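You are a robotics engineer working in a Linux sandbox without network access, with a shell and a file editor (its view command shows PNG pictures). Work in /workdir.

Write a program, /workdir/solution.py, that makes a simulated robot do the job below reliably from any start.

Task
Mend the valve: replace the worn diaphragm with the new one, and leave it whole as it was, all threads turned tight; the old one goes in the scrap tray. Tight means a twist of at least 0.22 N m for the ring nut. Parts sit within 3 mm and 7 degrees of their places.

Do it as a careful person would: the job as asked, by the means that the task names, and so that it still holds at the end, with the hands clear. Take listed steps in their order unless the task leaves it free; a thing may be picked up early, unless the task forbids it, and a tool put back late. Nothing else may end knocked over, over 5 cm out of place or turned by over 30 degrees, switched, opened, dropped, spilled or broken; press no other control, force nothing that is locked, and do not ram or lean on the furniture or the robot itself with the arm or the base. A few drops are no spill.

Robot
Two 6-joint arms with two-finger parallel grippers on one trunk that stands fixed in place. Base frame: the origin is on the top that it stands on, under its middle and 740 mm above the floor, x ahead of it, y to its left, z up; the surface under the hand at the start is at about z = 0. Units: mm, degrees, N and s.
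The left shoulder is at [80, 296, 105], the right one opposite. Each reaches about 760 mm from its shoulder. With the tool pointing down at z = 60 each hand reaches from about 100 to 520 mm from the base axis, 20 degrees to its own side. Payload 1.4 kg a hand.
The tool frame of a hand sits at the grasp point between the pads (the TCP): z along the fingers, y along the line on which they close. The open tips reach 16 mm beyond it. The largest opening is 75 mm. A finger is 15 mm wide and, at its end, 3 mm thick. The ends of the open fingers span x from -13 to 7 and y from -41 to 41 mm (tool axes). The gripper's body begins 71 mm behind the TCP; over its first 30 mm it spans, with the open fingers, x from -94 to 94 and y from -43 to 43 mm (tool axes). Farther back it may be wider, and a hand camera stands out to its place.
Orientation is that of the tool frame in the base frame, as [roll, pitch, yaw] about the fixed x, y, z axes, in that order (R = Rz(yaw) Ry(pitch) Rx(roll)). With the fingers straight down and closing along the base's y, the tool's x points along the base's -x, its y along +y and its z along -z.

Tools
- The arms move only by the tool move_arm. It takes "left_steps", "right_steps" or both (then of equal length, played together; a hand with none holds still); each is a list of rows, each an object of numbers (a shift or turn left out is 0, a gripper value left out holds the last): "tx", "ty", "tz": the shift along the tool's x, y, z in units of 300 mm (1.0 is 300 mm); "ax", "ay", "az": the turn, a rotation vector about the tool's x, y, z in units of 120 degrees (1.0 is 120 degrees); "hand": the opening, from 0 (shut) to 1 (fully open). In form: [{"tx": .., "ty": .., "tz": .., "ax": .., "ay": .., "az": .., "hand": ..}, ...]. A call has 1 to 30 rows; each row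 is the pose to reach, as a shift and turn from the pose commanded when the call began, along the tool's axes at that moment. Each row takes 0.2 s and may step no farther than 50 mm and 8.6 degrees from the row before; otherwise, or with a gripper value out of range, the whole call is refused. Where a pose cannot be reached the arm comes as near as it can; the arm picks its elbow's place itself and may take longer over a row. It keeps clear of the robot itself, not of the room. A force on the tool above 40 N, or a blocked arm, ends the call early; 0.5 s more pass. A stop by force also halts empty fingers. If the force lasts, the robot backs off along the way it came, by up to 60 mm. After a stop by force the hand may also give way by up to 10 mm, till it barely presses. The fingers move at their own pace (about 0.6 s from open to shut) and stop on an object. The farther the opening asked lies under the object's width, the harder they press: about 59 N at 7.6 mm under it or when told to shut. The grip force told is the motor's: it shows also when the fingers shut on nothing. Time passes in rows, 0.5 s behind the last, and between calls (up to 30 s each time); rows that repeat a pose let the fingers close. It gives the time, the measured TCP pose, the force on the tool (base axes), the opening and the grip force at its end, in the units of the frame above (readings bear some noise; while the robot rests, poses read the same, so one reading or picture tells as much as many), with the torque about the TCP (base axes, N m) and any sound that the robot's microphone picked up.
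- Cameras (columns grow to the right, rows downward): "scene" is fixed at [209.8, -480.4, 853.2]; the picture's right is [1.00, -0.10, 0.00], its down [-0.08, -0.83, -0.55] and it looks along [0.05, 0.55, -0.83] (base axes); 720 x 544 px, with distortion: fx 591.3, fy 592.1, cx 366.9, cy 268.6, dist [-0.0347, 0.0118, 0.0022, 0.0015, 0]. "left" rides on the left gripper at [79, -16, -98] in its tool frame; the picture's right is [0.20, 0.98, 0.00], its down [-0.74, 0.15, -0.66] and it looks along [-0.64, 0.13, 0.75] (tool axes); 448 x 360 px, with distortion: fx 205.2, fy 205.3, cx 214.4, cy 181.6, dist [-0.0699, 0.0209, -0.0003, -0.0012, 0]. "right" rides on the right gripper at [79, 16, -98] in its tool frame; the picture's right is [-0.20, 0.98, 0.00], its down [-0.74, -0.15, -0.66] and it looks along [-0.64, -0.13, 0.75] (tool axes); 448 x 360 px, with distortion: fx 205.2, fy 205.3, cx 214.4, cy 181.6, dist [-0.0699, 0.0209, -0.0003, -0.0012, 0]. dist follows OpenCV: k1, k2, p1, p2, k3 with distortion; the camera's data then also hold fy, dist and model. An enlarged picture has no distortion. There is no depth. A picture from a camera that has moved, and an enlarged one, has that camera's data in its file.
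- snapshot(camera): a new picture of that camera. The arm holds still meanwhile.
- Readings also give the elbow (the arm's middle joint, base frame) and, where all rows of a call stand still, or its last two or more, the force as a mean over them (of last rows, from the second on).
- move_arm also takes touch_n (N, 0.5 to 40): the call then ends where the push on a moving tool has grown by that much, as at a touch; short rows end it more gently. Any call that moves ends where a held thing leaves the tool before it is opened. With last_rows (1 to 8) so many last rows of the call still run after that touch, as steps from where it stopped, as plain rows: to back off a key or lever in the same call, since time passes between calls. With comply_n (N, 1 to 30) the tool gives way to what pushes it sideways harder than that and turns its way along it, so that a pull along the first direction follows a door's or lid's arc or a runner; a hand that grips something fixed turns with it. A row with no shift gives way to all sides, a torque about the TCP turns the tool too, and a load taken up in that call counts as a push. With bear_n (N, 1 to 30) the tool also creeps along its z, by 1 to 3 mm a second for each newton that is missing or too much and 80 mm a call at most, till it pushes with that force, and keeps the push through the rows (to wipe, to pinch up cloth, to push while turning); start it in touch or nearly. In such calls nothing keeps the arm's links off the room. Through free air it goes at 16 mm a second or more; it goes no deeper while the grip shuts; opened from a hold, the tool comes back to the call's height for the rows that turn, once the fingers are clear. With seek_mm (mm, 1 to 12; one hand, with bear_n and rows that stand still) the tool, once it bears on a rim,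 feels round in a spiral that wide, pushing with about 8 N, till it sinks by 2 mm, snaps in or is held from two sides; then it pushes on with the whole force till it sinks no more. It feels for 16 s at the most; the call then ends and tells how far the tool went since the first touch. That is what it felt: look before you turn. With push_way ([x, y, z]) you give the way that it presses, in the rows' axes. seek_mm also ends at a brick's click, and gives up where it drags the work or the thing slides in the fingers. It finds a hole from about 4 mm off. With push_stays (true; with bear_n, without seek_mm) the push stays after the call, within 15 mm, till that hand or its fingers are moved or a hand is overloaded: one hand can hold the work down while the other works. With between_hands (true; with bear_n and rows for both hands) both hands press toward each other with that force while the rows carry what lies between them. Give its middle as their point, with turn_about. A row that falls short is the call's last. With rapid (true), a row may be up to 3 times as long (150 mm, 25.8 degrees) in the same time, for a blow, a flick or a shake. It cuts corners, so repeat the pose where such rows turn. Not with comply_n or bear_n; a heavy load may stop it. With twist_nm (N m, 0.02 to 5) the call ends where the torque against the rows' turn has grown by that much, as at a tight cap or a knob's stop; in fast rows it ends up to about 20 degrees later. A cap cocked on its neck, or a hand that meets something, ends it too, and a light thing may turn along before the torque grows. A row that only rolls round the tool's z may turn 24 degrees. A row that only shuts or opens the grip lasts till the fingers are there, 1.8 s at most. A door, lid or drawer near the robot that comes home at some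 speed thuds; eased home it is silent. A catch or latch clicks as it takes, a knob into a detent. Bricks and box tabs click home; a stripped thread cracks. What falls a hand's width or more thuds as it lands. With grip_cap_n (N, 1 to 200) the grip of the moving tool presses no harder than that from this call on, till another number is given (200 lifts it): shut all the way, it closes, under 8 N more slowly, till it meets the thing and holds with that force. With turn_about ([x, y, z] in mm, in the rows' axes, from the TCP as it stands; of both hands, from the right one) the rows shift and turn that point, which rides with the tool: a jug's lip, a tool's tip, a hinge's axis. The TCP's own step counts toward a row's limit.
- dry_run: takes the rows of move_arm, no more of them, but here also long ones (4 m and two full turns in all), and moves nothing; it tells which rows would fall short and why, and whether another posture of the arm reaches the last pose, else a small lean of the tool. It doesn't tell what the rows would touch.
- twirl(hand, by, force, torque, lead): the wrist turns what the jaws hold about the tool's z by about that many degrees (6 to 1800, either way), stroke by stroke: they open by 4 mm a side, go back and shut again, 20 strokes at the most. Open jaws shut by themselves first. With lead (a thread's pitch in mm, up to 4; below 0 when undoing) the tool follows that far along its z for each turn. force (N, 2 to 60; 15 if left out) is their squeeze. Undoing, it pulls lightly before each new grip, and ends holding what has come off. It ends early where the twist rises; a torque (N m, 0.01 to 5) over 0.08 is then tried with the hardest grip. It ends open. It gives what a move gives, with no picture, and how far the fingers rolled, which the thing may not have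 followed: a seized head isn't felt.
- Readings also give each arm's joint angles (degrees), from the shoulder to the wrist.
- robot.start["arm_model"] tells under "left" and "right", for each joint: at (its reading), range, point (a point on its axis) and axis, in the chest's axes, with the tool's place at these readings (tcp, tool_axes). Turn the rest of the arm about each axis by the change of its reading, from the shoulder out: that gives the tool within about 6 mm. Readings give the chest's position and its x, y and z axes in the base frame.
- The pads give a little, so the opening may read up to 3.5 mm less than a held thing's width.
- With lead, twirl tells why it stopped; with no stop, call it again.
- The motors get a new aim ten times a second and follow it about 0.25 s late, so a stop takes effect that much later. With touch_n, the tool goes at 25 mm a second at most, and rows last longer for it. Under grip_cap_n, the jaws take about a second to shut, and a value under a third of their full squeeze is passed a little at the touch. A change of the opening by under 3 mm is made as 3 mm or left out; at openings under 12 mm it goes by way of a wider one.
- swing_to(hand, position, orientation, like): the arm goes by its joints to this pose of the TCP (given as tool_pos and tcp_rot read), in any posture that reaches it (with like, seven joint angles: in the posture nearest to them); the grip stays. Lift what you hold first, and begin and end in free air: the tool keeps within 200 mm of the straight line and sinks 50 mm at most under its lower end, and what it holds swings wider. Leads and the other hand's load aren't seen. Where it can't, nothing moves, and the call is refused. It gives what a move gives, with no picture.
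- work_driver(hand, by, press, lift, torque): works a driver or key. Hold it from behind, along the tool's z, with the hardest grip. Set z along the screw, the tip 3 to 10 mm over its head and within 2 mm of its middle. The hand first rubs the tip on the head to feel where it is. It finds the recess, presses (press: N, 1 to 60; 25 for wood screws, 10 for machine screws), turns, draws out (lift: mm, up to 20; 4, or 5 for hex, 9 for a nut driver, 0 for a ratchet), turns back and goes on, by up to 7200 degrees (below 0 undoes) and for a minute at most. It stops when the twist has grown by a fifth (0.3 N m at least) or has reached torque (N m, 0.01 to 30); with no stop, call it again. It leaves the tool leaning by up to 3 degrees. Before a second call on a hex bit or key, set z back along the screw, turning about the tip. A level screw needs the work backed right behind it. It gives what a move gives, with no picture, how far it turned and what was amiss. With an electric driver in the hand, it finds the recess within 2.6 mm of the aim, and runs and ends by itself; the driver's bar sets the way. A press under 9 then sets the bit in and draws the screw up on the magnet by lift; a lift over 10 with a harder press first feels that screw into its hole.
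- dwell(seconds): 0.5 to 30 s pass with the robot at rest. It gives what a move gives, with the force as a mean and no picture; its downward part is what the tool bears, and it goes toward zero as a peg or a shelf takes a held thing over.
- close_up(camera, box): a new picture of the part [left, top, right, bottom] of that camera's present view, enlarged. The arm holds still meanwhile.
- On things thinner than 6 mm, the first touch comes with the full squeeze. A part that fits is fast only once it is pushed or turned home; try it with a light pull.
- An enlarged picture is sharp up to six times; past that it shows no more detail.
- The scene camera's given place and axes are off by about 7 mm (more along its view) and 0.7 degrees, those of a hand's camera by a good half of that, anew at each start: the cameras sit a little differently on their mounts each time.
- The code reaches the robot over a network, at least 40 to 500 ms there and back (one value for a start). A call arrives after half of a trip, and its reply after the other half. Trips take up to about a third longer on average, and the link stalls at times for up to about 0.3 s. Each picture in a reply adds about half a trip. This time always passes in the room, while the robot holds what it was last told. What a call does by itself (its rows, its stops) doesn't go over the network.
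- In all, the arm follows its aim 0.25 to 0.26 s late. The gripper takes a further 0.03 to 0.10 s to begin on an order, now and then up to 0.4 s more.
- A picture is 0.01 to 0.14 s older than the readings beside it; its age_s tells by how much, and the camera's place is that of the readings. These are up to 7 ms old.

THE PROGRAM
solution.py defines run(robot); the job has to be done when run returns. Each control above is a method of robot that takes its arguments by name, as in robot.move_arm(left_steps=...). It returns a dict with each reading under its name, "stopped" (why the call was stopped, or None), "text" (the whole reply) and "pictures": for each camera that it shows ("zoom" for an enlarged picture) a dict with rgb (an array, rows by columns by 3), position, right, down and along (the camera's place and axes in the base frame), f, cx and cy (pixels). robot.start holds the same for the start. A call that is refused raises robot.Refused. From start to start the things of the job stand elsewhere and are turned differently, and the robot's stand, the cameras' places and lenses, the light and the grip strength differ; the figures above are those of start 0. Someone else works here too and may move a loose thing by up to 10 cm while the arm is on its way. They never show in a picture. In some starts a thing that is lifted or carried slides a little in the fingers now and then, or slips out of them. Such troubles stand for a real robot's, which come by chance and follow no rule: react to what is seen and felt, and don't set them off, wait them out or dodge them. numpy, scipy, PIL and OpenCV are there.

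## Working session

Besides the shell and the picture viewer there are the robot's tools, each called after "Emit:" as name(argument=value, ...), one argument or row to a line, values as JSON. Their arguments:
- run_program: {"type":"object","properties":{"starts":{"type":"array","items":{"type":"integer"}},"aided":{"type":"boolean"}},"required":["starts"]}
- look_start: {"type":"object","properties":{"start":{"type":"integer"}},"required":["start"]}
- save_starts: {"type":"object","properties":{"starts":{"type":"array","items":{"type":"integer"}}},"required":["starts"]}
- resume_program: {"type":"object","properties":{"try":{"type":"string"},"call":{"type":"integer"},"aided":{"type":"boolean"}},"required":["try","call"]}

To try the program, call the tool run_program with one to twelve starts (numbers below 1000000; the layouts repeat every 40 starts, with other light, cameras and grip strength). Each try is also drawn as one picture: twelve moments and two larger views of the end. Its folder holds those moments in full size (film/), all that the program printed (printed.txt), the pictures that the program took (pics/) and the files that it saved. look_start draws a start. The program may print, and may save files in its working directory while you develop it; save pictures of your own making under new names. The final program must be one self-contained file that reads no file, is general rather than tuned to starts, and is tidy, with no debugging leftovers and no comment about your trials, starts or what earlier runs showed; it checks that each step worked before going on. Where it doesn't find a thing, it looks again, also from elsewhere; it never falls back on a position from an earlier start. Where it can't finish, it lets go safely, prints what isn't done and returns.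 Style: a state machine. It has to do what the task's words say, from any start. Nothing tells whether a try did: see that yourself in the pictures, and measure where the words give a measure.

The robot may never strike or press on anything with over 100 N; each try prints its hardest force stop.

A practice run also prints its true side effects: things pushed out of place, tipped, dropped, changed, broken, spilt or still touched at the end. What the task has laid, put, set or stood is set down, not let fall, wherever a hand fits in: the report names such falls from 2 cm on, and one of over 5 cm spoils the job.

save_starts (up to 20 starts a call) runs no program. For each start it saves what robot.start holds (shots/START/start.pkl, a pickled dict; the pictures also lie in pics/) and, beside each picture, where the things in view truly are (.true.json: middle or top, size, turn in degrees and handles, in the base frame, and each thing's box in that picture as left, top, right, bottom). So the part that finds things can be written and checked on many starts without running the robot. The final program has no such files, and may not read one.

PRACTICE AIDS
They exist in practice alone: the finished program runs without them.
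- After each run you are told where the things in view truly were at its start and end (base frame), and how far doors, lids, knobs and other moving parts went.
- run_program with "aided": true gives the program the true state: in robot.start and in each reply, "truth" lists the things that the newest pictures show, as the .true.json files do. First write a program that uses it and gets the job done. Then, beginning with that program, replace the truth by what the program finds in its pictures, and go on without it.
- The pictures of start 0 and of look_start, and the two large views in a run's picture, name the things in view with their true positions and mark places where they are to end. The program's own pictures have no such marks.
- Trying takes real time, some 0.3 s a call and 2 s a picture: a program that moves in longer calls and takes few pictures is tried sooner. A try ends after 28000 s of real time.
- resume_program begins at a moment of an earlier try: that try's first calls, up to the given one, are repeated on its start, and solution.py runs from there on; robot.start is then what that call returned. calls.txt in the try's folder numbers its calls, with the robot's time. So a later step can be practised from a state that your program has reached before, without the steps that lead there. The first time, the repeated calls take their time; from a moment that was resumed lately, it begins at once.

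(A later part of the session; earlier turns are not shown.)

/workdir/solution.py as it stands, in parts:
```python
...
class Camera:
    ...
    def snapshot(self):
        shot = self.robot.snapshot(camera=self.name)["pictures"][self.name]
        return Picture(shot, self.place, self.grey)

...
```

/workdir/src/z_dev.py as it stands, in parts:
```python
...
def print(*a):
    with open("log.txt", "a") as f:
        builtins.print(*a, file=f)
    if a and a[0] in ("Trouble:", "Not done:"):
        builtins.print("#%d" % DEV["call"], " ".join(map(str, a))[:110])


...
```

```bash
cd /workdir && cat montage.py; ls runs/034_start408/pics/*.png | xargs -n1 basename | tr '\n' ' '; cat runs/034_start408/pics/290_zoom.json | head -c 600; echo; grep -n -v move_arm runs/034_start408/calls.txt | tr '\n' ';' | cut -c1-3000
```

```text
import sys, cv2, numpy as np
def montage(files, cols, out, scale=1.0, labels=None):
    ims=[cv2.imread(f) if isinstance(f,str) else f for f in files]
    ims=[cv2.resize(i,None,fx=scale,fy=scale,interpolation=cv2.INTER_AREA if scale<1 else cv2.INTER_CUBIC) for i in ims]
    h=max(i.shape[0] for i in ims); w=max(i.shape[1] for i in ims)
    rows=(len(ims)+cols-1)//cols
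    M=np.zeros((rows*h,cols*w,3),np.uint8)
    for k,i in enumerate(ims):
        r,c=divmod(k,cols); M[r*h:r*h+i.shape[0],c*w:c*w+i.shape[1]]=i
        lab=labels[k] if labels else (files[k].split('/')[-1] if isinstance(files[k],str) else str(k))
        cv2.putText(M,str(lab),(c*w+3,r*h+14),0,0.5,(0,255,255),1)
    cv2.imwrite(out,M)
if __name__=='__main__':
    montage(sys.argv[4:],int(sys.argv[2]),sys.argv[1],float(sys.argv[3]))
000_left.png 000_right.png 000_scene.png 004_zoom.png 005_zoom.png 006_scene.png 007_zoom.png 010_left.png 011_zoom.png 016_right.png 017_zoom.png 019_right.png 020_zoom.png 021_zoom.png 024_right.png 026_right.png 029_left.png 031_left.png 034_left.png 035_scene.png 039_zoom.png 041_zoom.png 046_zoom.png 047_zoom.png 048_zoom.png 128_scene.png 130_zoom.png 132_zoom.png 140_zoom.png 143_zoom.png 148_zoom.png 149_scene.png 151_zoom.png 153_zoom.png 159_zoom.png 161_zoom.png 167_zoom.png 168_scene.png 170_zoom.png 172_zoom.png 177_zoom.png 179_zoom.png 181_zoom.png 186_zoom.png 187_scene.png 189_zoom.png 191_zoom.png 195_zoom.png 199_zoom.png 200_zoom.png 202_zoom.png 203_zoom.png 205_zoom.png 206_zoom.png 209_zoom.png 212_zoom.png 213_zoom.png 215_scene.png 217_zoom.png 219_zoom.png 223_zoom.png 227_zoom.png 228_zoom.png 233_zoom.png 234_zoom.png 236_zoom.png 237_zoom.png 240_zoom.png 244_zoom.png 245_zoom.png 246_scene.png 248_zoom.png 249_zoom.png 250_scene.png 253_zoom.png 255_zoom.png 259_zoom.png 263_zoom.png 264_zoom.png 269_zoom.png 270_zoom.png 275_zoom.png 279_zoom.png 280_zoom.png 281_scene.png 283_zoom.png 285_zoom.png 290_zoom.png 337_zoom.png 338_zoom.png {"position": [242.4, -49.8, 187.9], "right": [-0.6244, 0.7797, 0.0472], "down": [0.5928, 0.4336, 0.6786], "along": [0.5087, 0.4517, -0.733], "f": 425.8, "cx": 229.7, "cy": 332.4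, "age_s": 0.127}
3:3 6.5 s close_up;4:4 7.0 s close_up;5:5 7.5 s snapshot;6:6 7.7 s close_up;8:8 14.9 s snapshot;9:9 15.1 s close_up;12:12 26.6 s snapshot;13:13 26.8 s close_up;15:15 29.6 s snapshot;16:16 29.8 s close_up;17:17 31.0 s close_up;19:19 33.8 s snapshot;21:21 36.4 s snapshot;23:23 42.0 s snapshot;25:25 44.7 s snapshot;27:27 47.5 s snapshot;28:28 47.7 s snapshot;31:31 54.4 s close_up;33:33 58.4 s close_up;37:37 62.2 s close_up;38:38 62.7 s close_up;39:39 63.1 s close_up;105:105 159.3 s snapshot;107:107 160.6 s close_up;109:109 164.2 s close_up;116:116 174.8 s close_up;118:118 178.0 s close_up;123:123 186.0 s close_up;124:124 186.3 s snapshot;126:126 188.8 s close_up;128:128 192.5 s close_up;133:133 198.9 s close_up;135:135 203.2 s close_up;140:140 210.8 s close_up;141:141 211.1 s snapshot;143:143 215.2 s close_up;145:145 217.5 s close_up;149:149 223.0 s close_up;151:151 225.9 s close_up;153:153 227.2 s close_up;158:158 234.4 s close_up;159:159 234.8 s snapshot;161:161 238.7 s close_up;163:163 240.8 s close_up;167:167 245.6 s close_up;170:170 249.5 s close_up;171:171 249.9 s close_up;173:173 251.4 s close_up;174:174 251.8 s close_up;176:176 253.2 s close_up;177:177 253.7 s close_up;180:180 257.8 s close_up;183:183 261.2 s close_up;184:184 261.6 s close_up;185:185 261.9 s snapshot;187:187 267.0 s close_up;189:189 270.5 s close_up;193:193 275.5 s close_up;196:196 280.5 s close_up;197:197 280.9 s close_up;202:202 286.5 s close_up;203:203 286.9 s close_up;205:205 288.4 s close_up;206:206 288.8 s close_up;209:209 293.1 s close_up;212:212 297.2 s close_up;213:213 297.7 s close_up;214:214 298.0 s snapshot;216:216 299.3 s close_up;217:217 299.8 s close_up;218:218 299.9 s snapshot;221:221 303.7 s close_up;223:223 307.2 s close_up;227:227 312.4 s close_up;230:230 316.9 s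 close_up;231:231 317.4 s close_up;236:236 322.8 s close_up;237:237 323.2 s close_up;242:242 331.6 s close_up;245:245 335.9 s close_up;246:246 336.4 s close_up;247:247 336.6 s snapshot;249:249 337.9 s close_up;251:251 342.0 s close_up;256:256 347.0 s close_up;299:299 437.8 s close_up;300:300 438.2 s close_up;
```

```bash
cd /workdir && cat > proof.py <<'E'
"""proof.py RUN out [starts...]: for each try, the pictures that end the steps: tray, diaphragm, piston, spring, nut."""
import sys,glob,cv2,numpy as np
run,out=sys.argv[1:3]
dirs=sorted(glob.glob(f'runs/{run}_start*'))
if sys.argv[3:]: dirs=[d for d in dirs if d.split('start')[1] in sys.argv[3:]]
H=150
rows=[]
for d in dirs:
    p=sorted(glob.glob(d+'/pics/*.png'))
    sc=[i for i,f in enumerate(p) if f.endswith('scene.png')]
    pick=[p[sc[-5]-1],p[sc[-4]-1],p[sc[-3]-1],p[sc[-2]-1],p[-1]]
    row=[]
    for f in pick:
        im=cv2.imread(f); s=min(H/im.shape[0],H*1.1/im.shape[1]); im=cv2.resize(im,None,fx=s,fy=s,interpolation=cv2.INTER_AREA)
        c=np.zeros((H,int(H*1.1)+1,3),np.uint8); c[:im.shape[0],:im.shape[1]]=im; row.append(c)
    row=np.hstack(row); cv2.putText(row,d.split('start')[1],(3,14),0,0.5,(0,255,255),1); rows.append(row)
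if len(rows)%2: rows.append(rows[0]*0)
h=len(rows)//2
cv2.imwrite(out,np.hstack([np.vstack(rows[:h]),np.vstack(rows[h:])]))
E
python3 proof.py 034 view/p034.png
```

```text
(no output)
```

View /workdir/view/p034.png

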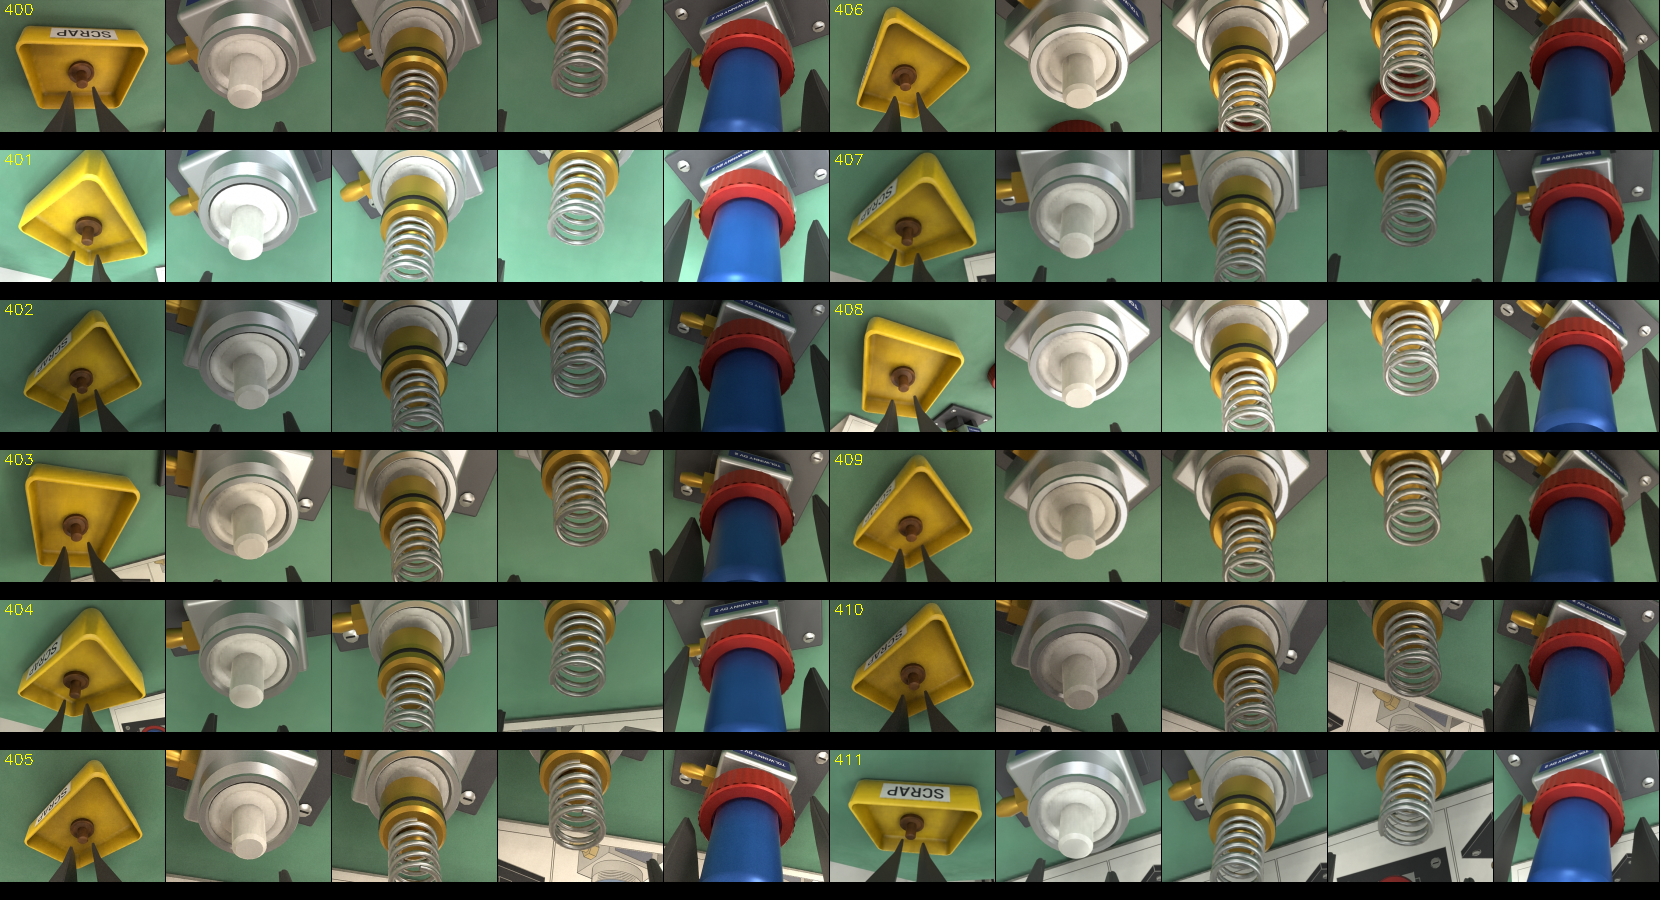

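Emit:
run_program(
  starts=[412,413,414,415,416,417,418,419,420,421,422,423],
  aided=false,
)

```text
start 412: the program ran to its end; ended at 427 s after 313 calls; force stops 0; side effects: none; picture: runs/035_start412/film.png
truly, at the start (base frame, mm): air cylinder middle [310.0, 200.0, 107.0], turned -90.0 degrees; ring nut middle [310.0, 200.0, 72.0], turned -90.0 degrees; scrap tray top [370.0, -130.0, 4.0], turned -90.0 degrees; leaflet middle [588.0, 258.0, 133.0], turned -92.0 degrees; scrap tray middle [370.0, -130.0, 16.0], turned -90.0 degrees
truly, at the end (base frame, mm): air cylinder middle [310.0, 200.0, 107.0], turned -92.0 degrees; ring nut middle [310.0, 200.0, 72.0], turned -73.0 degrees; worn diaphragm middle [373.0, -134.0, 17.0], turned -122.0 degrees; scrap tray middle [370.0, -130.0, 16.0], turned -90.0 degrees
Done: things found
Done: ring nut undone
Done: air cylinder taken off
Done: piston and spring taken out
Done: worn diaphragm in the scrap tray
Done: new diaphragm fitted
Done: piston fitted
Done: spring in place
Done: air cylinder fitted
Done: ring nut tight
Done: hands clear

start 413: the program ran to its end; ended at 438 s after 301 calls; force stops 0; side effects: none; picture: runs/035_start413/film.png
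truly, at the start (base frame, mm): new diaphragm middle [190.0, -147.0, 13.0], turned 153.0 degrees; air cylinder middle [310.0, -200.0, 107.0], turned -90.0 degrees; ring nut middle [310.0, -200.0, 72.0], turned -90.0 degrees; scrap tray top [255.0, -334.0, 4.0], turned 151.0 degrees; leaflet middle [543.0, -218.0, 133.0], turned -70.0 degrees; scrap tray middle [255.0, -334.0, 16.0], turned 151.0 degrees
truly, at the end (base frame, mm): air cylinder middle [311.0, -200.0, 107.0], turned -77.0 degrees; ring nut middle [310.0, -200.0, 72.0], turned -68.0 degrees; worn diaphragm middle [256.0, -336.0, 17.0], turned -164.0 degrees; scrap tray top [255.0, -334.0, 4.0], turned 151.0 degrees; scrap tray middle [255.0, -334.0, 16.0], turned 151.0 degrees; leaflet middle [543.0, -218.0, 133.0], turned -70.0 degrees
Done: things found
Done: ring nut undone
Done: air cylinder taken off
Done: piston and spring taken out
Done: worn diaphragm in the scrap tray
Done: new diaphragm fitted
Done: piston fitted
Done: spring in place
Done: air cylinder fitted
Done: ring nut tight
Done: hands clear

start 414: the program ran to its end; ended at 445 s after 319 calls; force stops 0; side effects: none; picture: runs/035_start414/film.png
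truly, at the start (base frame, mm): new diaphragm middle [139.0, -24.0, 13.0], turned 77.0 degrees; air cylinder middle [310.0, 100.0, 107.0], turned -90.0 degrees; ring nut middle [310.0, 100.0, 72.0], turned -90.0 degrees; scrap tray top [372.0, -62.0, 4.0], turned -97.0 degrees; leaflet middle [584.0, 187.0, 133.0], turned -80.0 degrees; scrap tray middle [372.0, -62.0, 16.0], turned -97.0 degrees
truly, at the end (base frame, mm): air cylinder middle [310.0, 100.0, 107.0], turned -91.0 degrees; ring nut middle [310.0, 100.0, 72.0], turned -24.0 degrees; worn diaphragm middle [372.0, -66.0, 17.0], turned -101.0 degrees; scrap tray top [372.0, -62.0, 4.0], turned -97.0 degrees
Done: things found
Done: ring nut undone
Done: air cylinder taken off
Done: piston and spring taken out
Done: worn diaphragm in the scrap tray
Done: new diaphragm fitted
Done: piston fitted
Done: spring in place
Done: air cylinder fitted
Done: ring nut tight
Done: hands clear

start 415: the program ran to its end; ended at 538 s after 306 calls; force stops 0; side effects: none; picture: runs/035_start415/film.png
truly, at the start (base frame, mm): new diaphragm middle [214.0, -334.0, 13.0], turned 165.0 degrees; air cylinder middle [260.0, -200.0, 107.0], turned -90.0 degrees; ring nut middle [260.0, -200.0, 72.0], turned -90.0 degrees; scrap tray top [347.0, -311.0, 4.0], turned 116.0 degrees; scrap tray middle [347.0, -311.0, 16.0], turned 116.0 degrees; leaflet middle [537.0, -104.0, 133.0], turned -90.0 degrees
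truly, at the end (base frame, mm): air cylinder middle [260.0, -199.0, 107.0], turned -94.0 degrees; ring nut middle [260.0, -200.0, 72.0], turned -63.0 degrees; worn diaphragm middle [349.0, -312.0, 17.0], turned -121.0 degrees; scrap tray middle [347.0, -311.0, 16.0], turned 116.0 degrees
Done: things found
Done: ring nut undone
Done: air cylinder taken off
Done: piston and spring taken out
Done: worn diaphragm in the scrap tray
Done: new diaphragm fitted
Done: piston fitted
Done: spring in place
Done: air cylinder fitted
Done: ring nut tight
Done: hands clear

start 416: the program ran to its end; ended at 434 s after 308 calls; force stops 0; side effects: none; picture: runs/035_start416/film.png
truly, at the start (base frame, mm): new diaphragm middle [362.0, -119.0, 13.0], turned 140.0 degrees; air cylinder middle [310.0, 100.0, 107.0], turned -90.0 degrees; ring nut middle [310.0, 100.0, 72.0], turned -90.0 degrees; scrap tray top [240.0, -98.0, 4.0], turned -37.0 degrees; leaflet middle [612.0, 174.0, 133.0], turned -105.0 degrees; scrap tray middle [240.0, -98.0, 16.0], turned -37.0 degrees
truly, at the end (base frame, mm): air cylinder middle [310.0, 99.0, 107.0], turned -92.0 degrees; ring nut middle [310.0, 100.0, 72.0], turned -63.0 degrees; worn diaphragm middle [239.0, -100.0, 17.0], turned -118.0 degrees; scrap tray top [240.0, -98.0, 4.0], turned -37.0 degrees; scrap tray middle [240.0, -98.0, 16.0], turned -37.0 degrees
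Done: things found
Done: ring nut undone
Done: air cylinder taken off
Done: piston and spring taken out
Done: worn diaphragm in the scrap tray
Done: new diaphragm fitted
Done: piston fitted
Done: spring in place
Done: air cylinder fitted
Done: ring nut tight
Done: hands clear

start 417: the program ran to its end; ended at 453 s after 330 calls; force stops 0; side effects: none; picture: runs/035_start417/film.png
truly, at the start (base frame, mm): new diaphragm middle [330.0, -396.0, 13.0], turned -110.0 degrees; air cylinder middle [260.0, -200.0, 107.0], turned -90.0 degrees; ring nut middle [260.0, -200.0, 72.0], turned -90.0 degrees; scrap tray top [320.0, -530.0, 4.0], turned -90.0 degrees; scrap tray middle [320.0, -530.0, 16.0], turned -90.0 degrees; leaflet middle [582.0, -280.0, 133.0], turned -94.0 degrees
truly, at the end (base frame, mm): air cylinder middle [261.0, -200.0, 107.0], turned -91.0 degrees; ring nut middle [260.0, -200.0, 72.0], turned -92.0 degrees; worn diaphragm middle [320.0, -531.0, 17.0], turned -157.0 degrees; scrap tray top [320.0, -530.0, 4.0], turned -90.0 degrees; scrap tray middle [320.0, -530.0, 16.0], turned -90.0 degrees
Done: things found
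Done: ring nut undone
Done: air cylinder taken off
Done: piston and spring taken out
Done: worn diaphragm in the scrap tray
Done: new diaphragm fitted
Done: piston fitted
Done: spring in place
Done: air cylinder fitted
Done: ring nut tight
Done: hands clear

start 418: the program ran to its end; ended at 446 s after 317 calls; force stops 0; side effects: none; picture: runs/035_start418/film.png
truly, at the start (base frame, mm): new diaphragm middle [309.0, -377.0, 13.0], turned 23.0 degrees; air cylinder middle [260.0, -200.0, 107.0], turned -90.0 degrees; ring nut middle [260.0, -200.0, 72.0], turned -90.0 degrees; scrap tray top [196.0, -395.0, 4.0], turned -97.0 degrees; scrap tray middle [196.0, -395.0, 16.0], turned -97.0 degrees; leaflet middle [544.0, -205.0, 133.0], turned -83.0 degrees
truly, at the end (base frame, mm): air cylinder middle [261.0, -200.0, 107.0], turned -93.0 degrees; ring nut middle [260.0, -200.0, 72.0], turned -62.0 degrees; worn diaphragm middle [193.0, -395.0, 17.0], turned -93.0 degrees; scrap tray top [196.0, -395.0, 4.0], turned -97.0 degrees; scrap tray middle [196.0, -395.0, 16.0], turned -97.0 degrees
Done: things found
Done: ring nut undone
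Done: air cylinder taken off
Done: piston and spring taken out
Done: worn diaphragm in the scrap tray
Done: new diaphragm fitted
Done: piston fitted
Done: spring in place
Done: air cylinder fitted
Done: ring nut tight
Done: hands clear

start 419: the program ran to its end; ended at 505 s after 317 calls; force stops 0; side effects: none; picture: runs/035_start419/film.png
truly, at the start (base frame, mm): new diaphragm middle [277.0, -453.0, 13.0], turned 163.0 degrees; air cylinder middle [310.0, -150.0, 107.0], turned -90.0 degrees; ring nut middle [310.0, -150.0, 72.0], turned -90.0 degrees; scrap tray top [393.0, -253.0, 4.0], turned -109.0 degrees; scrap tray middle [393.0, -253.0, 16.0], turned -109.0 degrees; leaflet middle [635.0, -159.0, 133.0], turned -91.0 degrees
truly, at the end (base frame, mm): air cylinder middle [311.0, -150.0, 107.0], turned -86.0 degrees; ring nut middle [310.0, -150.0, 72.0], turned -59.0 degrees; scrap tray middle [393.0, -253.0, 16.0], turned -109.0 degrees
Done: things found
Done: ring nut undone
Done: air cylinder taken off
Done: piston and spring taken out
Done: worn diaphragm in the scrap tray
Done: new diaphragm fitted
Done: piston fitted
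Done: spring in place
Done: air cylinder fitted
Done: ring nut tight
Done: hands clear

start 420: the program ran to its end; ended at 555 s after 314 calls; force stops 0; side effects: none; picture: runs/035_start420/film.png
truly, at the start (base frame, mm): new diaphragm middle [336.0, 57.0, 13.0], turned 48.0 degrees; air cylinder middle [310.0, 200.0, 107.0], turned -90.0 degrees; ring nut middle [310.0, 200.0, 72.0], turned -90.0 degrees; scrap tray top [370.0, -130.0, 4.0], turned -90.0 degrees; scrap tray middle [370.0, -130.0, 16.0], turned -90.0 degrees; leaflet middle [598.0, 80.0, 133.0], turned -92.0 degrees
truly, at the end (base frame, mm): new diaphragm middle [310.0, 200.0, 75.0], turned 79.0 degrees; air cylinder middle [310.0, 200.0, 107.0], turned -93.0 degrees; ring nut middle [310.0, 200.0, 72.0], turned -63.0 degrees; worn diaphragm middle [370.0, -136.0, 17.0], turned -124.0 degrees; scrap tray top [370.0, -130.0, 4.0], turned -90.0 degrees; scrap tray middle [370.0, -130.0, 16.0], turned -90.0 degrees
Done: things found
Done: ring nut undone
Done: air cylinder taken off
Done: piston and spring taken out
Done: worn diaphragm in the scrap tray
Done: new diaphragm fitted
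Done: piston fitted
Done: spring in place
Done: air cylinder fitted
Done: ring nut tight
Done: hands clear

start 421: the program ran to its end; ended at 448 s after 401 calls; force stops 0; side effects: none; picture: runs/035_start421/film.png
truly, at the start (base frame, mm): new diaphragm middle [147.0, -239.0, 13.0], turned 122.0 degrees; air cylinder middle [210.0, -100.0, 107.0], turned -90.0 degrees; ring nut middle [210.0, -100.0, 72.0], turned -90.0 degrees; scrap tray top [270.0, -430.0, 4.0], turned -90.0 degrees; scrap tray middle [270.0, -430.0, 16.0], turned -90.0 degrees; leaflet middle [499.0, -102.0, 133.0], turned -107.0 degrees
truly, at the end (base frame, mm): air cylinder middle [211.0, -100.0, 107.0], turned -90.0 degrees; ring nut middle [210.0, -100.0, 72.0], turned -60.0 degrees; worn diaphragm middle [271.0, -432.0, 17.0], turned -175.0 degrees; scrap tray top [270.0, -430.0, 4.0], turned -90.0 degrees; scrap tray middle [270.0, -430.0, 16.0], turned -90.0 degrees
Done: things found
Done: ring nut undone
Done: air cylinder taken off
Done: piston and spring taken out
Done: worn diaphragm in the scrap tray
Done: new diaphragm fitted
Done: piston fitted
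Done: spring in place
Done: air cylinder fitted
Done: ring nut tight
Done: hands clear

start 422: the program ran to its end; ended at 461 s after 323 calls; force stops 0; side effects: none; picture: runs/035_start422/film.png
truly, at the start (base frame, mm): new diaphragm middle [180.0, -134.0, 13.0], turned -149.0 degrees; air cylinder middle [310.0, 100.0, 107.0], turned -90.0 degrees; ring nut middle [310.0, 100.0, 72.0], turned -90.0 degrees; scrap tray middle [336.0, -95.0, 16.0], turned 88.0 degrees; leaflet middle [598.0, 87.0, 133.0], turned -89.0 degrees
truly, at the end (base frame, mm): new diaphragm middle [310.0, 100.0, 75.0], turned -125.0 degrees; air cylinder middle [310.0, 99.0, 107.0], turned -92.0 degrees; ring nut middle [310.0, 100.0, 72.0], turned -65.0 degrees; worn diaphragm middle [335.0, -97.0, 17.0], turned -107.0 degrees; scrap tray top [336.0, -95.0, 4.0], turned 88.0 degrees; scrap tray middle [336.0, -95.0, 16.0], turned 88.0 degrees
Done: things found
Done: ring nut undone
Done: air cylinder taken off
Done: piston and spring taken out
Done: worn diaphragm in the scrap tray
Done: new diaphragm fitted
Done: piston fitted
Done: spring in place
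Done: air cylinder fitted
Done: ring nut tight
Done: hands clear

start 423: the program ran to its end; ended at 449 s after 309 calls; force stops 0; side effects: none; picture: runs/035_start423/film.png
truly, at the start (base frame, mm): new diaphragm middle [395.0, -407.0, 13.0], turned -4.0 degrees; air cylinder middle [310.0, -200.0, 107.0], turned -90.0 degrees; ring nut middle [310.0, -200.0, 72.0], turned -90.0 degrees; scrap tray top [263.0, -414.0, 4.0], turned 120.0 degrees; leaflet middle [601.0, -254.0, 133.0], turned -90.0 degrees; scrap tray middle [263.0, -414.0, 16.0], turned 120.0 degrees
truly, at the end (base frame, mm): air cylinder middle [311.0, -200.0, 107.0], turned -86.0 degrees; ring nut middle [310.0, -200.0, 72.0], turned -61.0 degrees; worn diaphragm middle [267.0, -416.0, 17.0], turned -140.0 degrees; scrap tray top [263.0, -414.0, 4.0], turned 120.0 degrees; scrap tray middle [263.0, -414.0, 16.0], turned 120.0 degrees
Done: things found
Done: ring nut undone
Done: air cylinder taken off
Done: piston and spring taken out
Done: worn diaphragm in the scrap tray
Done: new diaphragm fitted
Done: piston fitted
Done: spring in place
Done: air cylinder fitted
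Done: ring nut tight
Done: hands clear
```

Emit:
run_program(
  starts=[424,425,426,427,428,429,430,431,432,433,434,435],
  aided=false,
)

```text
start 424: the program ran to its end; ended at 439 s after 319 calls; force stops 0; side effects: none; picture: runs/036_start424/film.png
truly, at the start (base frame, mm): new diaphragm middle [142.0, 46.0, 13.0], turned 56.0 degrees; air cylinder middle [310.0, 200.0, 107.0], turned -90.0 degrees; ring nut middle [310.0, 200.0, 72.0], turned -90.0 degrees; scrap tray top [256.0, -90.0, 4.0], turned -106.0 degrees; leaflet middle [590.0, 214.0, 133.0], turned -109.0 degrees; scrap tray middle [256.0, -90.0, 16.0], turned -106.0 degrees
truly, at the end (base frame, mm): air cylinder middle [310.0, 200.0, 107.0], turned -87.0 degrees; ring nut middle [310.0, 200.0, 72.0], turned -14.0 degrees; worn diaphragm middle [258.0, -92.0, 17.0], turned -131.0 degrees; scrap tray top [256.0, -90.0, 4.0], turned -106.0 degrees; scrap tray middle [256.0, -90.0, 16.0], turned -106.0 degrees
Done: things found
Done: ring nut undone
Done: air cylinder taken off
Done: piston and spring taken out
Done: worn diaphragm in the scrap tray
Done: new diaphragm fitted
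Done: piston fitted
Done: spring in place
Done: air cylinder fitted
Done: ring nut tight
Done: hands clear

start 425: the program ran to its end; ended at 457 s after 320 calls; force stops 0; side effects: none; picture: runs/036_start425/film.png
truly, at the start (base frame, mm): new diaphragm middle [413.0, -33.0, 13.0], turned 11.0 degrees; air cylinder middle [310.0, 100.0, 107.0], turned -90.0 degrees; ring nut middle [310.0, 100.0, 72.0], turned -90.0 degrees; scrap tray middle [246.0, -177.0, 16.0], turned 49.0 degrees; leaflet middle [643.0, 40.0, 133.0], turned -85.0 degrees
truly, at the end (base frame, mm): air cylinder middle [310.0, 99.0, 107.0], turned -89.0 degrees; ring nut middle [310.0, 100.0, 72.0], turned -61.0 degrees; worn diaphragm middle [246.0, -180.0, 17.0], turned -120.0 degrees; scrap tray top [246.0, -177.0, 4.0], turned 49.0 degrees; scrap tray middle [246.0, -177.0, 16.0], turned 49.0 degrees
Done: things found
Done: ring nut undone
Done: air cylinder taken off
Done: piston and spring taken out
Done: worn diaphragm in the scrap tray
Done: new diaphragm fitted
Done: piston fitted
Done: spring in place
Done: air cylinder fitted
Done: ring nut tight
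Done: hands clear

start 426: the program ran to its end; ended at 532 s after 323 calls; force stops 0; side effects: none; picture: runs/036_start426/film.png
truly, at the start (base frame, mm): new diaphragm middle [219.0, -188.0, 13.0], turned 29.0 degrees; air cylinder middle [310.0, -150.0, 107.0], turned -90.0 degrees; ring nut middle [310.0, -150.0, 72.0], turned -90.0 degrees; scrap tray top [329.0, -343.0, 4.0], turned 158.0 degrees; scrap tray middle [329.0, -343.0, 16.0], turned 158.0 degrees; leaflet middle [540.0, -222.0, 133.0], turned -96.0 degrees
truly, at the end (base frame, mm): air cylinder middle [310.0, -150.0, 107.0], turned -89.0 degrees; ring nut middle [310.0, -150.0, 72.0], turned -77.0 degrees; worn diaphragm middle [331.0, -343.0, 17.0], turned -130.0 degrees; scrap tray top [329.0, -343.0, 4.0], turned 158.0 degrees; scrap tray middle [329.0, -343.0, 16.0], turned 158.0 degrees
Done: things found
Done: ring nut undone
Done: air cylinder taken off
Done: piston and spring taken out
Done: worn diaphragm in the scrap tray
Done: new diaphragm fitted
Done: piston fitted
Done: spring in place
Done: air cylinder fitted
Done: ring nut tight
Done: hands clear

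start 427: the program ran to its end; ended at 466 s after 313 calls; force stops 0; side effects: none; picture: runs/036_start427/film.png
truly, at the start (base frame, mm): new diaphragm middle [365.0, -350.0, 13.0], turned -71.0 degrees; air cylinder middle [310.0, -150.0, 107.0], turned -90.0 degrees; ring nut middle [310.0, -150.0, 72.0], turned -90.0 degrees; scrap tray top [370.0, -480.0, 4.0], turned -90.0 degrees; scrap tray middle [370.0, -480.0, 16.0], turned -90.0 degrees; leaflet middle [649.0, -178.0, 133.0], turned -84.0 degrees
truly, at the end (base frame, mm): air cylinder middle [311.0, -150.0, 107.0], turned -84.0 degrees; ring nut middle [310.0, -150.0, 72.0], turned -63.0 degrees; worn diaphragm middle [370.0, -483.0, 17.0], turned -152.0 degrees; scrap tray top [370.0, -480.0, 4.0], turned -90.0 degrees; scrap tray middle [370.0, -480.0, 16.0], turned -90.0 degrees
Done: things found
Done: ring nut undone
Done: air cylinder taken off
Done: piston and spring taken out
Done: worn diaphragm in the scrap tray
Done: new diaphragm fitted
Done: piston fitted
Done: spring in place
Done: air cylinder fitted
Done: ring nut tight
Done: hands clear

start 428: the program ran to its end; ended at 537 s after 313 calls; force stops 0; side effects: none; picture: runs/036_start428/film.png
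truly, at the start (base frame, mm): new diaphragm middle [346.0, -276.0, 13.0], turned -119.0 degrees; air cylinder middle [260.0, -100.0, 107.0], turned -90.0 degrees; ring nut middle [260.0, -100.0, 72.0], turned -90.0 degrees; scrap tray top [320.0, -430.0, 4.0], turned -90.0 degrees; leaflet middle [536.0, -168.0, 133.0], turned -91.0 degrees; scrap tray middle [320.0, -430.0, 16.0], turned -90.0 degrees
truly, at the end (base frame, mm): air cylinder middle [260.0, -100.0, 107.0], turned -87.0 degrees; ring nut middle [260.0, -100.0, 72.0], turned -51.0 degrees; worn diaphragm middle [320.0, -434.0, 17.0], turned -160.0 degrees; scrap tray top [320.0, -430.0, 4.0], turned -90.0 degrees; scrap tray middle [320.0, -430.0, 16.0], turned -90.0 degrees
Done: things found
Done: ring nut undone
Done: air cylinder taken off
Done: piston and spring taken out
Done: worn diaphragm in the scrap tray
Done: new diaphragm fitted
Done: piston fitted
Done: spring in place
Done: air cylinder fitted
Done: ring nut tight
Done: hands clear

start 429: the program ran to its end; ended at 464 s after 325 calls; force stops 0; side effects: none; picture: runs/036_start429/film.png
truly, at the start (base frame, mm): new diaphragm middle [218.0, 84.0, 13.0], turned 136.0 degrees; air cylinder middle [310.0, 200.0, 107.0], turned -90.0 degrees; ring nut middle [310.0, 200.0, 72.0], turned -90.0 degrees; scrap tray top [214.0, -72.0, 4.0], turned 0.0 degrees; leaflet middle [593.0, 240.0, 133.0], turned -108.0 degrees; scrap tray middle [214.0, -72.0, 16.0], turned 0.0 degrees
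truly, at the end (base frame, mm): air cylinder middle [310.0, 199.0, 107.0], turned -91.0 degrees; ring nut middle [310.0, 200.0, 72.0], turned -63.0 degrees; worn diaphragm middle [213.0, -74.0, 17.0], turned -134.0 degrees; scrap tray top [214.0, -72.0, 4.0], turned 0.0 degrees; scrap tray middle [214.0, -72.0, 16.0], turned 0.0 degrees
Done: things found
Done: ring nut undone
Done: air cylinder taken off
Done: piston and spring taken out
Done: worn diaphragm in the scrap tray
Done: new diaphragm fitted
Done: piston fitted
Done: spring in place
Done: air cylinder fitted
Done: ring nut tight
Done: hands clear

start 430: the program ran to its end; ended at 538 s after 327 calls; force stops 0; side effects: none; picture: runs/036_start430/film.png
truly, at the start (base frame, mm): new diaphragm middle [251.0, 59.0, 13.0], turned 116.0 degrees; air cylinder middle [310.0, 200.0, 107.0], turned -90.0 degrees; ring nut middle [310.0, 200.0, 72.0], turned -90.0 degrees; scrap tray top [370.0, -130.0, 4.0], turned -90.0 degrees; scrap tray middle [370.0, -130.0, 16.0], turned -90.0 degrees; leaflet middle [584.0, 189.0, 133.0], turned -96.0 degrees
truly, at the end (base frame, mm): air cylinder middle [311.0, 200.0, 107.0], turned -91.0 degrees; ring nut middle [310.0, 200.0, 72.0], turned -70.0 degrees; worn diaphragm middle [372.0, -134.0, 17.0], turned -122.0 degrees; scrap tray middle [370.0, -130.0, 16.0], turned -90.0 degrees
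Done: things found
Done: ring nut undone
Done: air cylinder taken off
Done: piston and spring taken out
Done: worn diaphragm in the scrap tray
Done: new diaphragm fitted
Done: piston fitted
Done: spring in place
Done: air cylinder fitted
Done: ring nut tight
Done: hands clear

start 431: the program ran to its end; ended at 535 s after 343 calls; force stops 0; side effects: none; picture: runs/036_start431/film.png
truly, at the start (base frame, mm): new diaphragm middle [206.0, -68.0, 13.0], turned 0.0 degrees; air cylinder middle [310.0, 200.0, 107.0], turned -90.0 degrees; ring nut middle [310.0, 200.0, 72.0], turned -90.0 degrees; leaflet middle [594.0, 269.0, 133.0], turned -73.0 degrees; scrap tray middle [203.0, 49.0, 16.0], turned 27.0 degrees
truly, at the end (base frame, mm): air cylinder middle [310.0, 200.0, 107.0], turned -89.0 degrees; ring nut middle [310.0, 200.0, 72.0], turned -74.0 degrees; worn diaphragm middle [202.0, 47.0, 17.0], turned -127.0 degrees
Done: things found
Done: ring nut undone
Done: air cylinder taken off
Done: piston and spring taken out
Done: worn diaphragm in the scrap tray
Done: new diaphragm fitted
Done: piston fitted
Done: spring in place
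Done: air cylinder fitted
Done: ring nut tight
Done: hands clear

start 432: the program ran to its end; ended at 475 s after 315 calls; force stops 0; side effects: none; picture: runs/036_start432/film.png
truly, at the start (base frame, mm): new diaphragm middle [378.0, -450.0, 13.0], turned -57.0 degrees; air cylinder middle [310.0, -150.0, 107.0], turned -90.0 degrees; ring nut middle [310.0, -150.0, 72.0], turned -90.0 degrees; scrap tray top [362.0, -316.0, 4.0], turned -14.0 degrees; scrap tray middle [362.0, -316.0, 16.0], turned -14.0 degrees; leaflet middle [620.0, -281.0, 133.0], turned -92.0 degrees
truly, at the end (base frame, mm): air cylinder middle [311.0, -150.0, 107.0], turned -92.0 degrees; ring nut middle [310.0, -150.0, 72.0], turned -63.0 degrees; worn diaphragm middle [363.0, -319.0, 17.0], turned -124.0 degrees; scrap tray top [362.0, -316.0, 4.0], turned -14.0 degrees; scrap tray middle [362.0, -316.0, 16.0], turned -14.0 degrees
Done: things found
Done: ring nut undone
Done: air cylinder taken off
Done: piston and spring taken out
Done: worn diaphragm in the scrap tray
Done: new diaphragm fitted
Done: piston fitted
Done: spring in place
Done: air cylinder fitted
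Done: ring nut tight
Done: hands clear

start 433: the program ran to its end; ended at 507 s after 352 calls; force stops 0; side effects: none; picture: runs/036_start433/film.png
truly, at the start (base frame, mm): new diaphragm middle [395.0, 135.0, 13.0], turned -111.0 degrees; air cylinder middle [310.0, 100.0, 107.0], turned -90.0 degrees; ring nut middle [310.0, 100.0, 72.0], turned -90.0 degrees; scrap tray top [370.0, -230.0, 4.0], turned -90.0 degrees; scrap tray middle [370.0, -230.0, 16.0], turned -90.0 degrees; leaflet middle [583.0, 60.0, 133.0], turned -102.0 degrees
truly, at the end (base frame, mm): air cylinder middle [310.0, 100.0, 107.0], turned -91.0 degrees; ring nut middle [310.0, 100.0, 72.0], turned -49.0 degrees; worn diaphragm middle [373.0, -231.0, 17.0], turned 158.0 degrees; scrap tray top [370.0, -230.0, 4.0], turned -90.0 degrees; scrap tray middle [370.0, -230.0, 16.0], turned -90.0 degrees
Done: things found
Done: ring nut undone
Done: air cylinder taken off
Done: piston and spring taken out
Trouble: the right arm was stopped: its hold is lost
Done: worn diaphragm in the scrap tray
Done: new diaphragm fitted
Done: piston fitted
Done: spring in place
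Done: air cylinder fitted
Done: ring nut tight
Done: hands clear

start 434: the program ran to its end; ended at 447 s after 295 calls; force stops 0; side effects: none; picture: runs/036_start434/film.png
truly, at the start (base frame, mm): new diaphragm middle [291.0, 38.0, 13.0], turned 53.0 degrees; air cylinder middle [310.0, 200.0, 107.0], turned -90.0 degrees; ring nut middle [310.0, 200.0, 72.0], turned -90.0 degrees; scrap tray top [370.0, -130.0, 4.0], turned -90.0 degrees; scrap tray middle [370.0, -130.0, 16.0], turned -90.0 degrees; leaflet middle [632.0, 111.0, 133.0], turned -93.0 degrees
truly, at the end (base frame, mm): air cylinder middle [310.0, 200.0, 107.0], turned -90.0 degrees; ring nut middle [310.0, 200.0, 72.0], turned -9.0 degrees; worn diaphragm middle [370.0, -133.0, 17.0], turned -122.0 degrees; scrap tray top [370.0, -130.0, 4.0], turned -90.0 degrees; scrap tray middle [370.0, -130.0, 16.0], turned -90.0 degrees
Done: things found
Done: ring nut undone
Done: air cylinder taken off
Done: piston and spring taken out
Done: worn diaphragm in the scrap tray
Done: new diaphragm fitted
Done: piston fitted
Done: spring in place
Done: air cylinder fitted
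Done: ring nut tight
Done: hands clear

start 435: the program ran to its end; ended at 491 s after 305 calls; force stops 0; side effects: none; picture: runs/036_start435/film.png
truly, at the start (base frame, mm): new diaphragm middle [107.0, -97.0, 13.0], turned -74.0 degrees; air cylinder middle [210.0, -150.0, 107.0], turned -90.0 degrees; ring nut middle [210.0, -150.0, 72.0], turned -90.0 degrees; scrap tray top [274.0, -338.0, 4.0], turned -164.0 degrees; scrap tray middle [274.0, -338.0, 16.0], turned -164.0 degrees; leaflet middle [516.0, -103.0, 133.0], turned -83.0 degrees
truly, at the end (base frame, mm): air cylinder middle [210.0, -149.0, 107.0], turned -91.0 degrees; ring nut middle [210.0, -150.0, 72.0], turned -94.0 degrees; worn diaphragm middle [273.0, -338.0, 17.0], turned -144.0 degrees; scrap tray top [274.0, -338.0, 4.0], turned -164.0 degrees; scrap tray middle [274.0, -338.0, 16.0], turned -164.0 degrees
Done: things found
Done: ring nut undone
Done: air cylinder taken off
Done: piston and spring taken out
Done: worn diaphragm in the scrap tray
Done: new diaphragm fitted
Done: piston fitted
Done: spring in place
Done: air cylinder fitted
Done: ring nut tight
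Done: hands clear
```

```bash
cd /workdir && python3 proof.py 035 view/p035.png; python3 proof.py 036 view/p036.png; tail -22 runs/036_start434/calls.txt | tr '\n' ';'; echo; ls runs/036_start433/pics/*scene.png | xargs -n1 basename | tr '\n' ' '
```

```text
274 408.8 s move_arm;275 410.2 s move_arm;276 413.0 s move_arm;277 414.8 s move_arm;278 420.1 s move_arm;279 422.0 s move_arm;280 424.6 s move_arm;281 426.5 s move_arm;282 430.8 s move_arm;283 431.8 s move_arm;284 433.1 s move_arm;285 434.7 s move_arm;286 435.6 s move_arm;287 436.4 s move_arm;288 437.3 s move_arm;289 438.3 s move_arm;290 439.2 s move_arm;291 439.3 s close_up;292 439.8 s close_up;293 441.4 s move_arm;294 443.3 s move_arm;295 447.0 s move_arm;
000_scene.png 006_scene.png 035_scene.png 129_scene.png 150_scene.png 170_scene.png 209_scene.png 210_scene.png 233_scene.png 261_scene.png 286_scene.png 290_scene.png 326_scene.png 
```

View /workdir/view/p035.png

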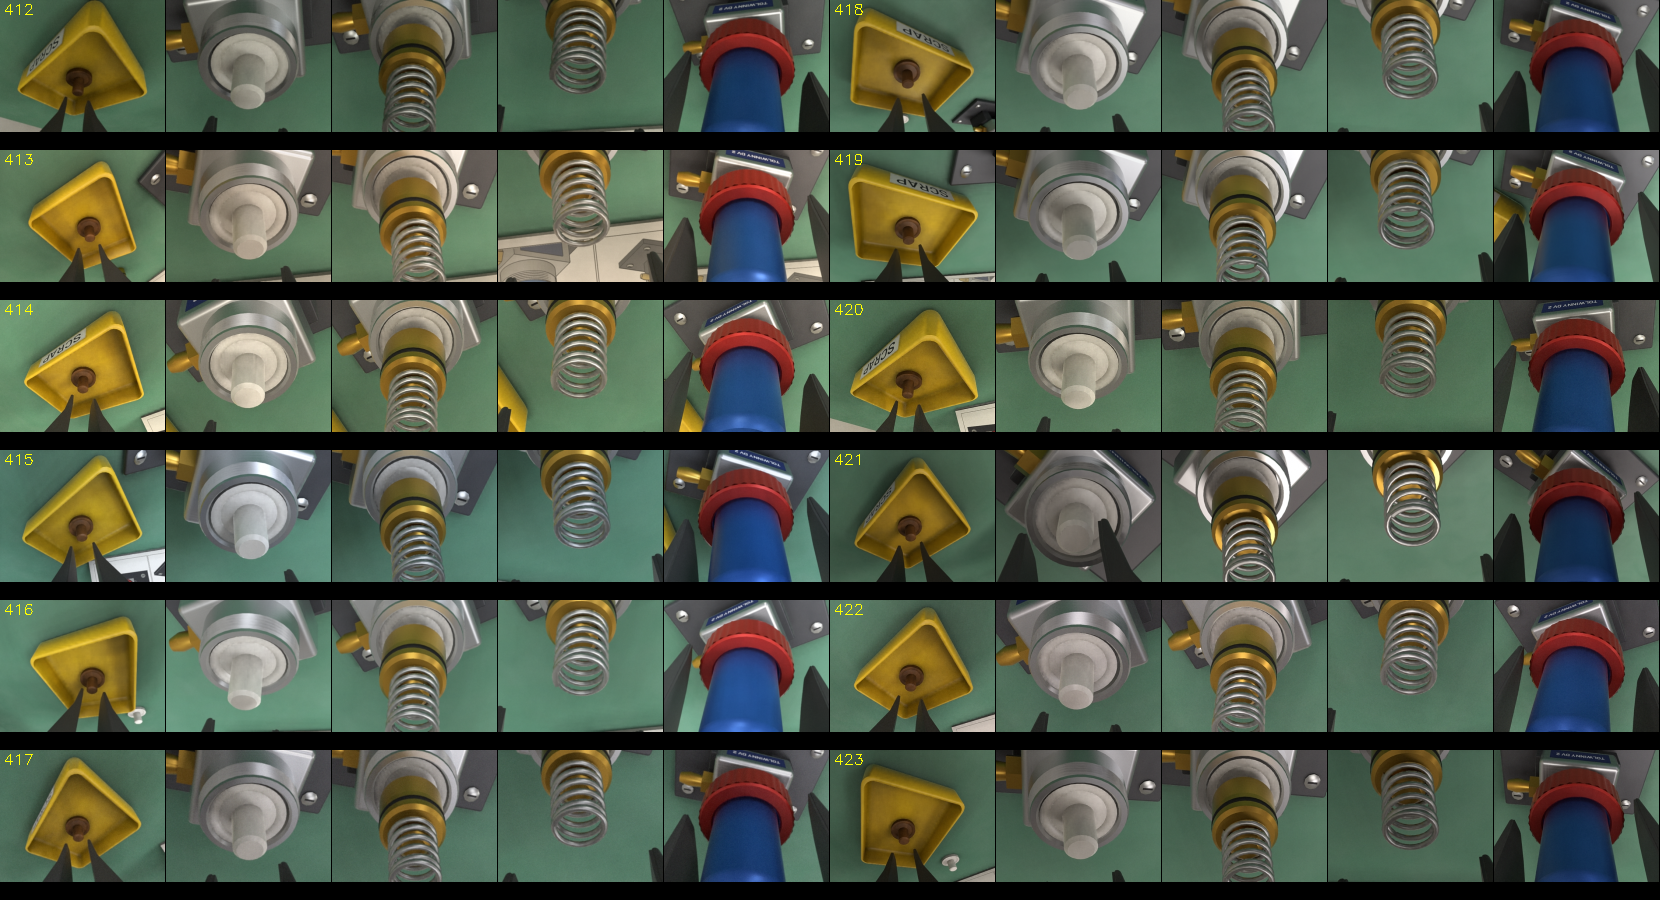

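View /workdir/view/p036.png

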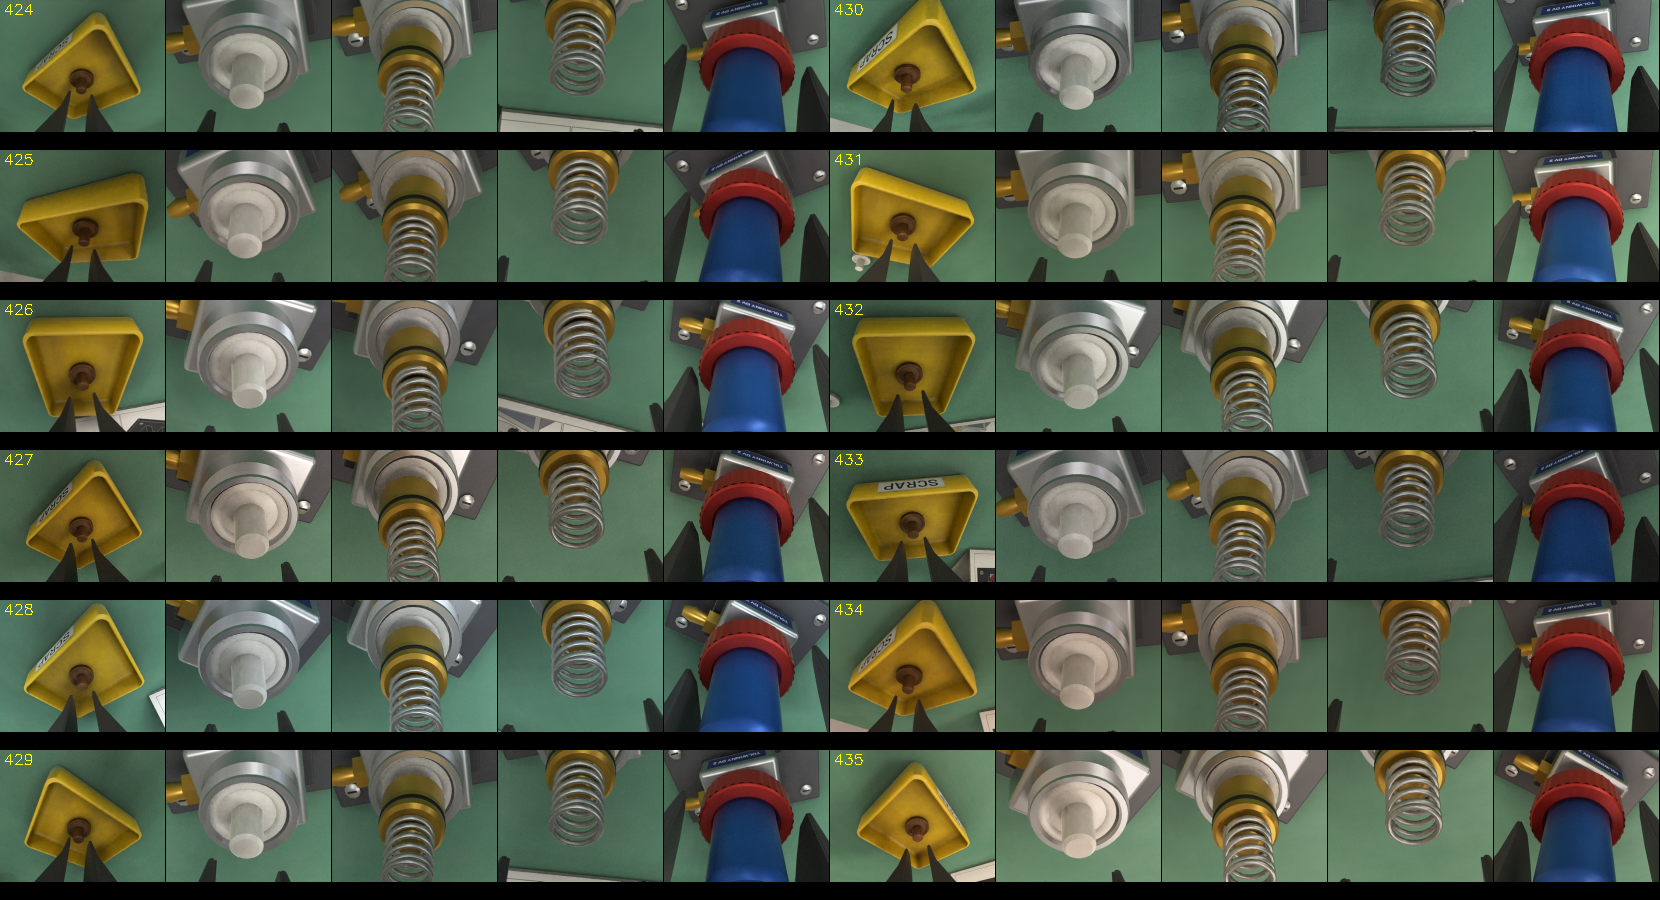

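```bash
cd /workdir && cat > t_tight.py <<'E'
WAY = 1
def run(robot):
    side = "left" if robot.start["left_finger_force"] > 3 else "right"
    def note(tag, r):
        s = robot.snapshot(camera=side)
        nut = [t for t in s["truth"] if "nut" in str(t.get("name", t))]
        print(tag, "roll", r[side + "_joint angles"][-1], "twist", r[side + "_torque"][2], "grip", r[side + "_finger_force"],
              r[side + "_gripper_width"], [(t.get("turn", t.get("turned")), t.get("middle")) for t in nut] or s["truth"])
    note("start", robot.start)
    for k in range(16):
        r = robot.move_arm(**{side + "_steps": [{"az": WAY * 2 / 120}]})
        note(k, r)
E
cp t_tight.py solution.py
```

```text
(no output)
```

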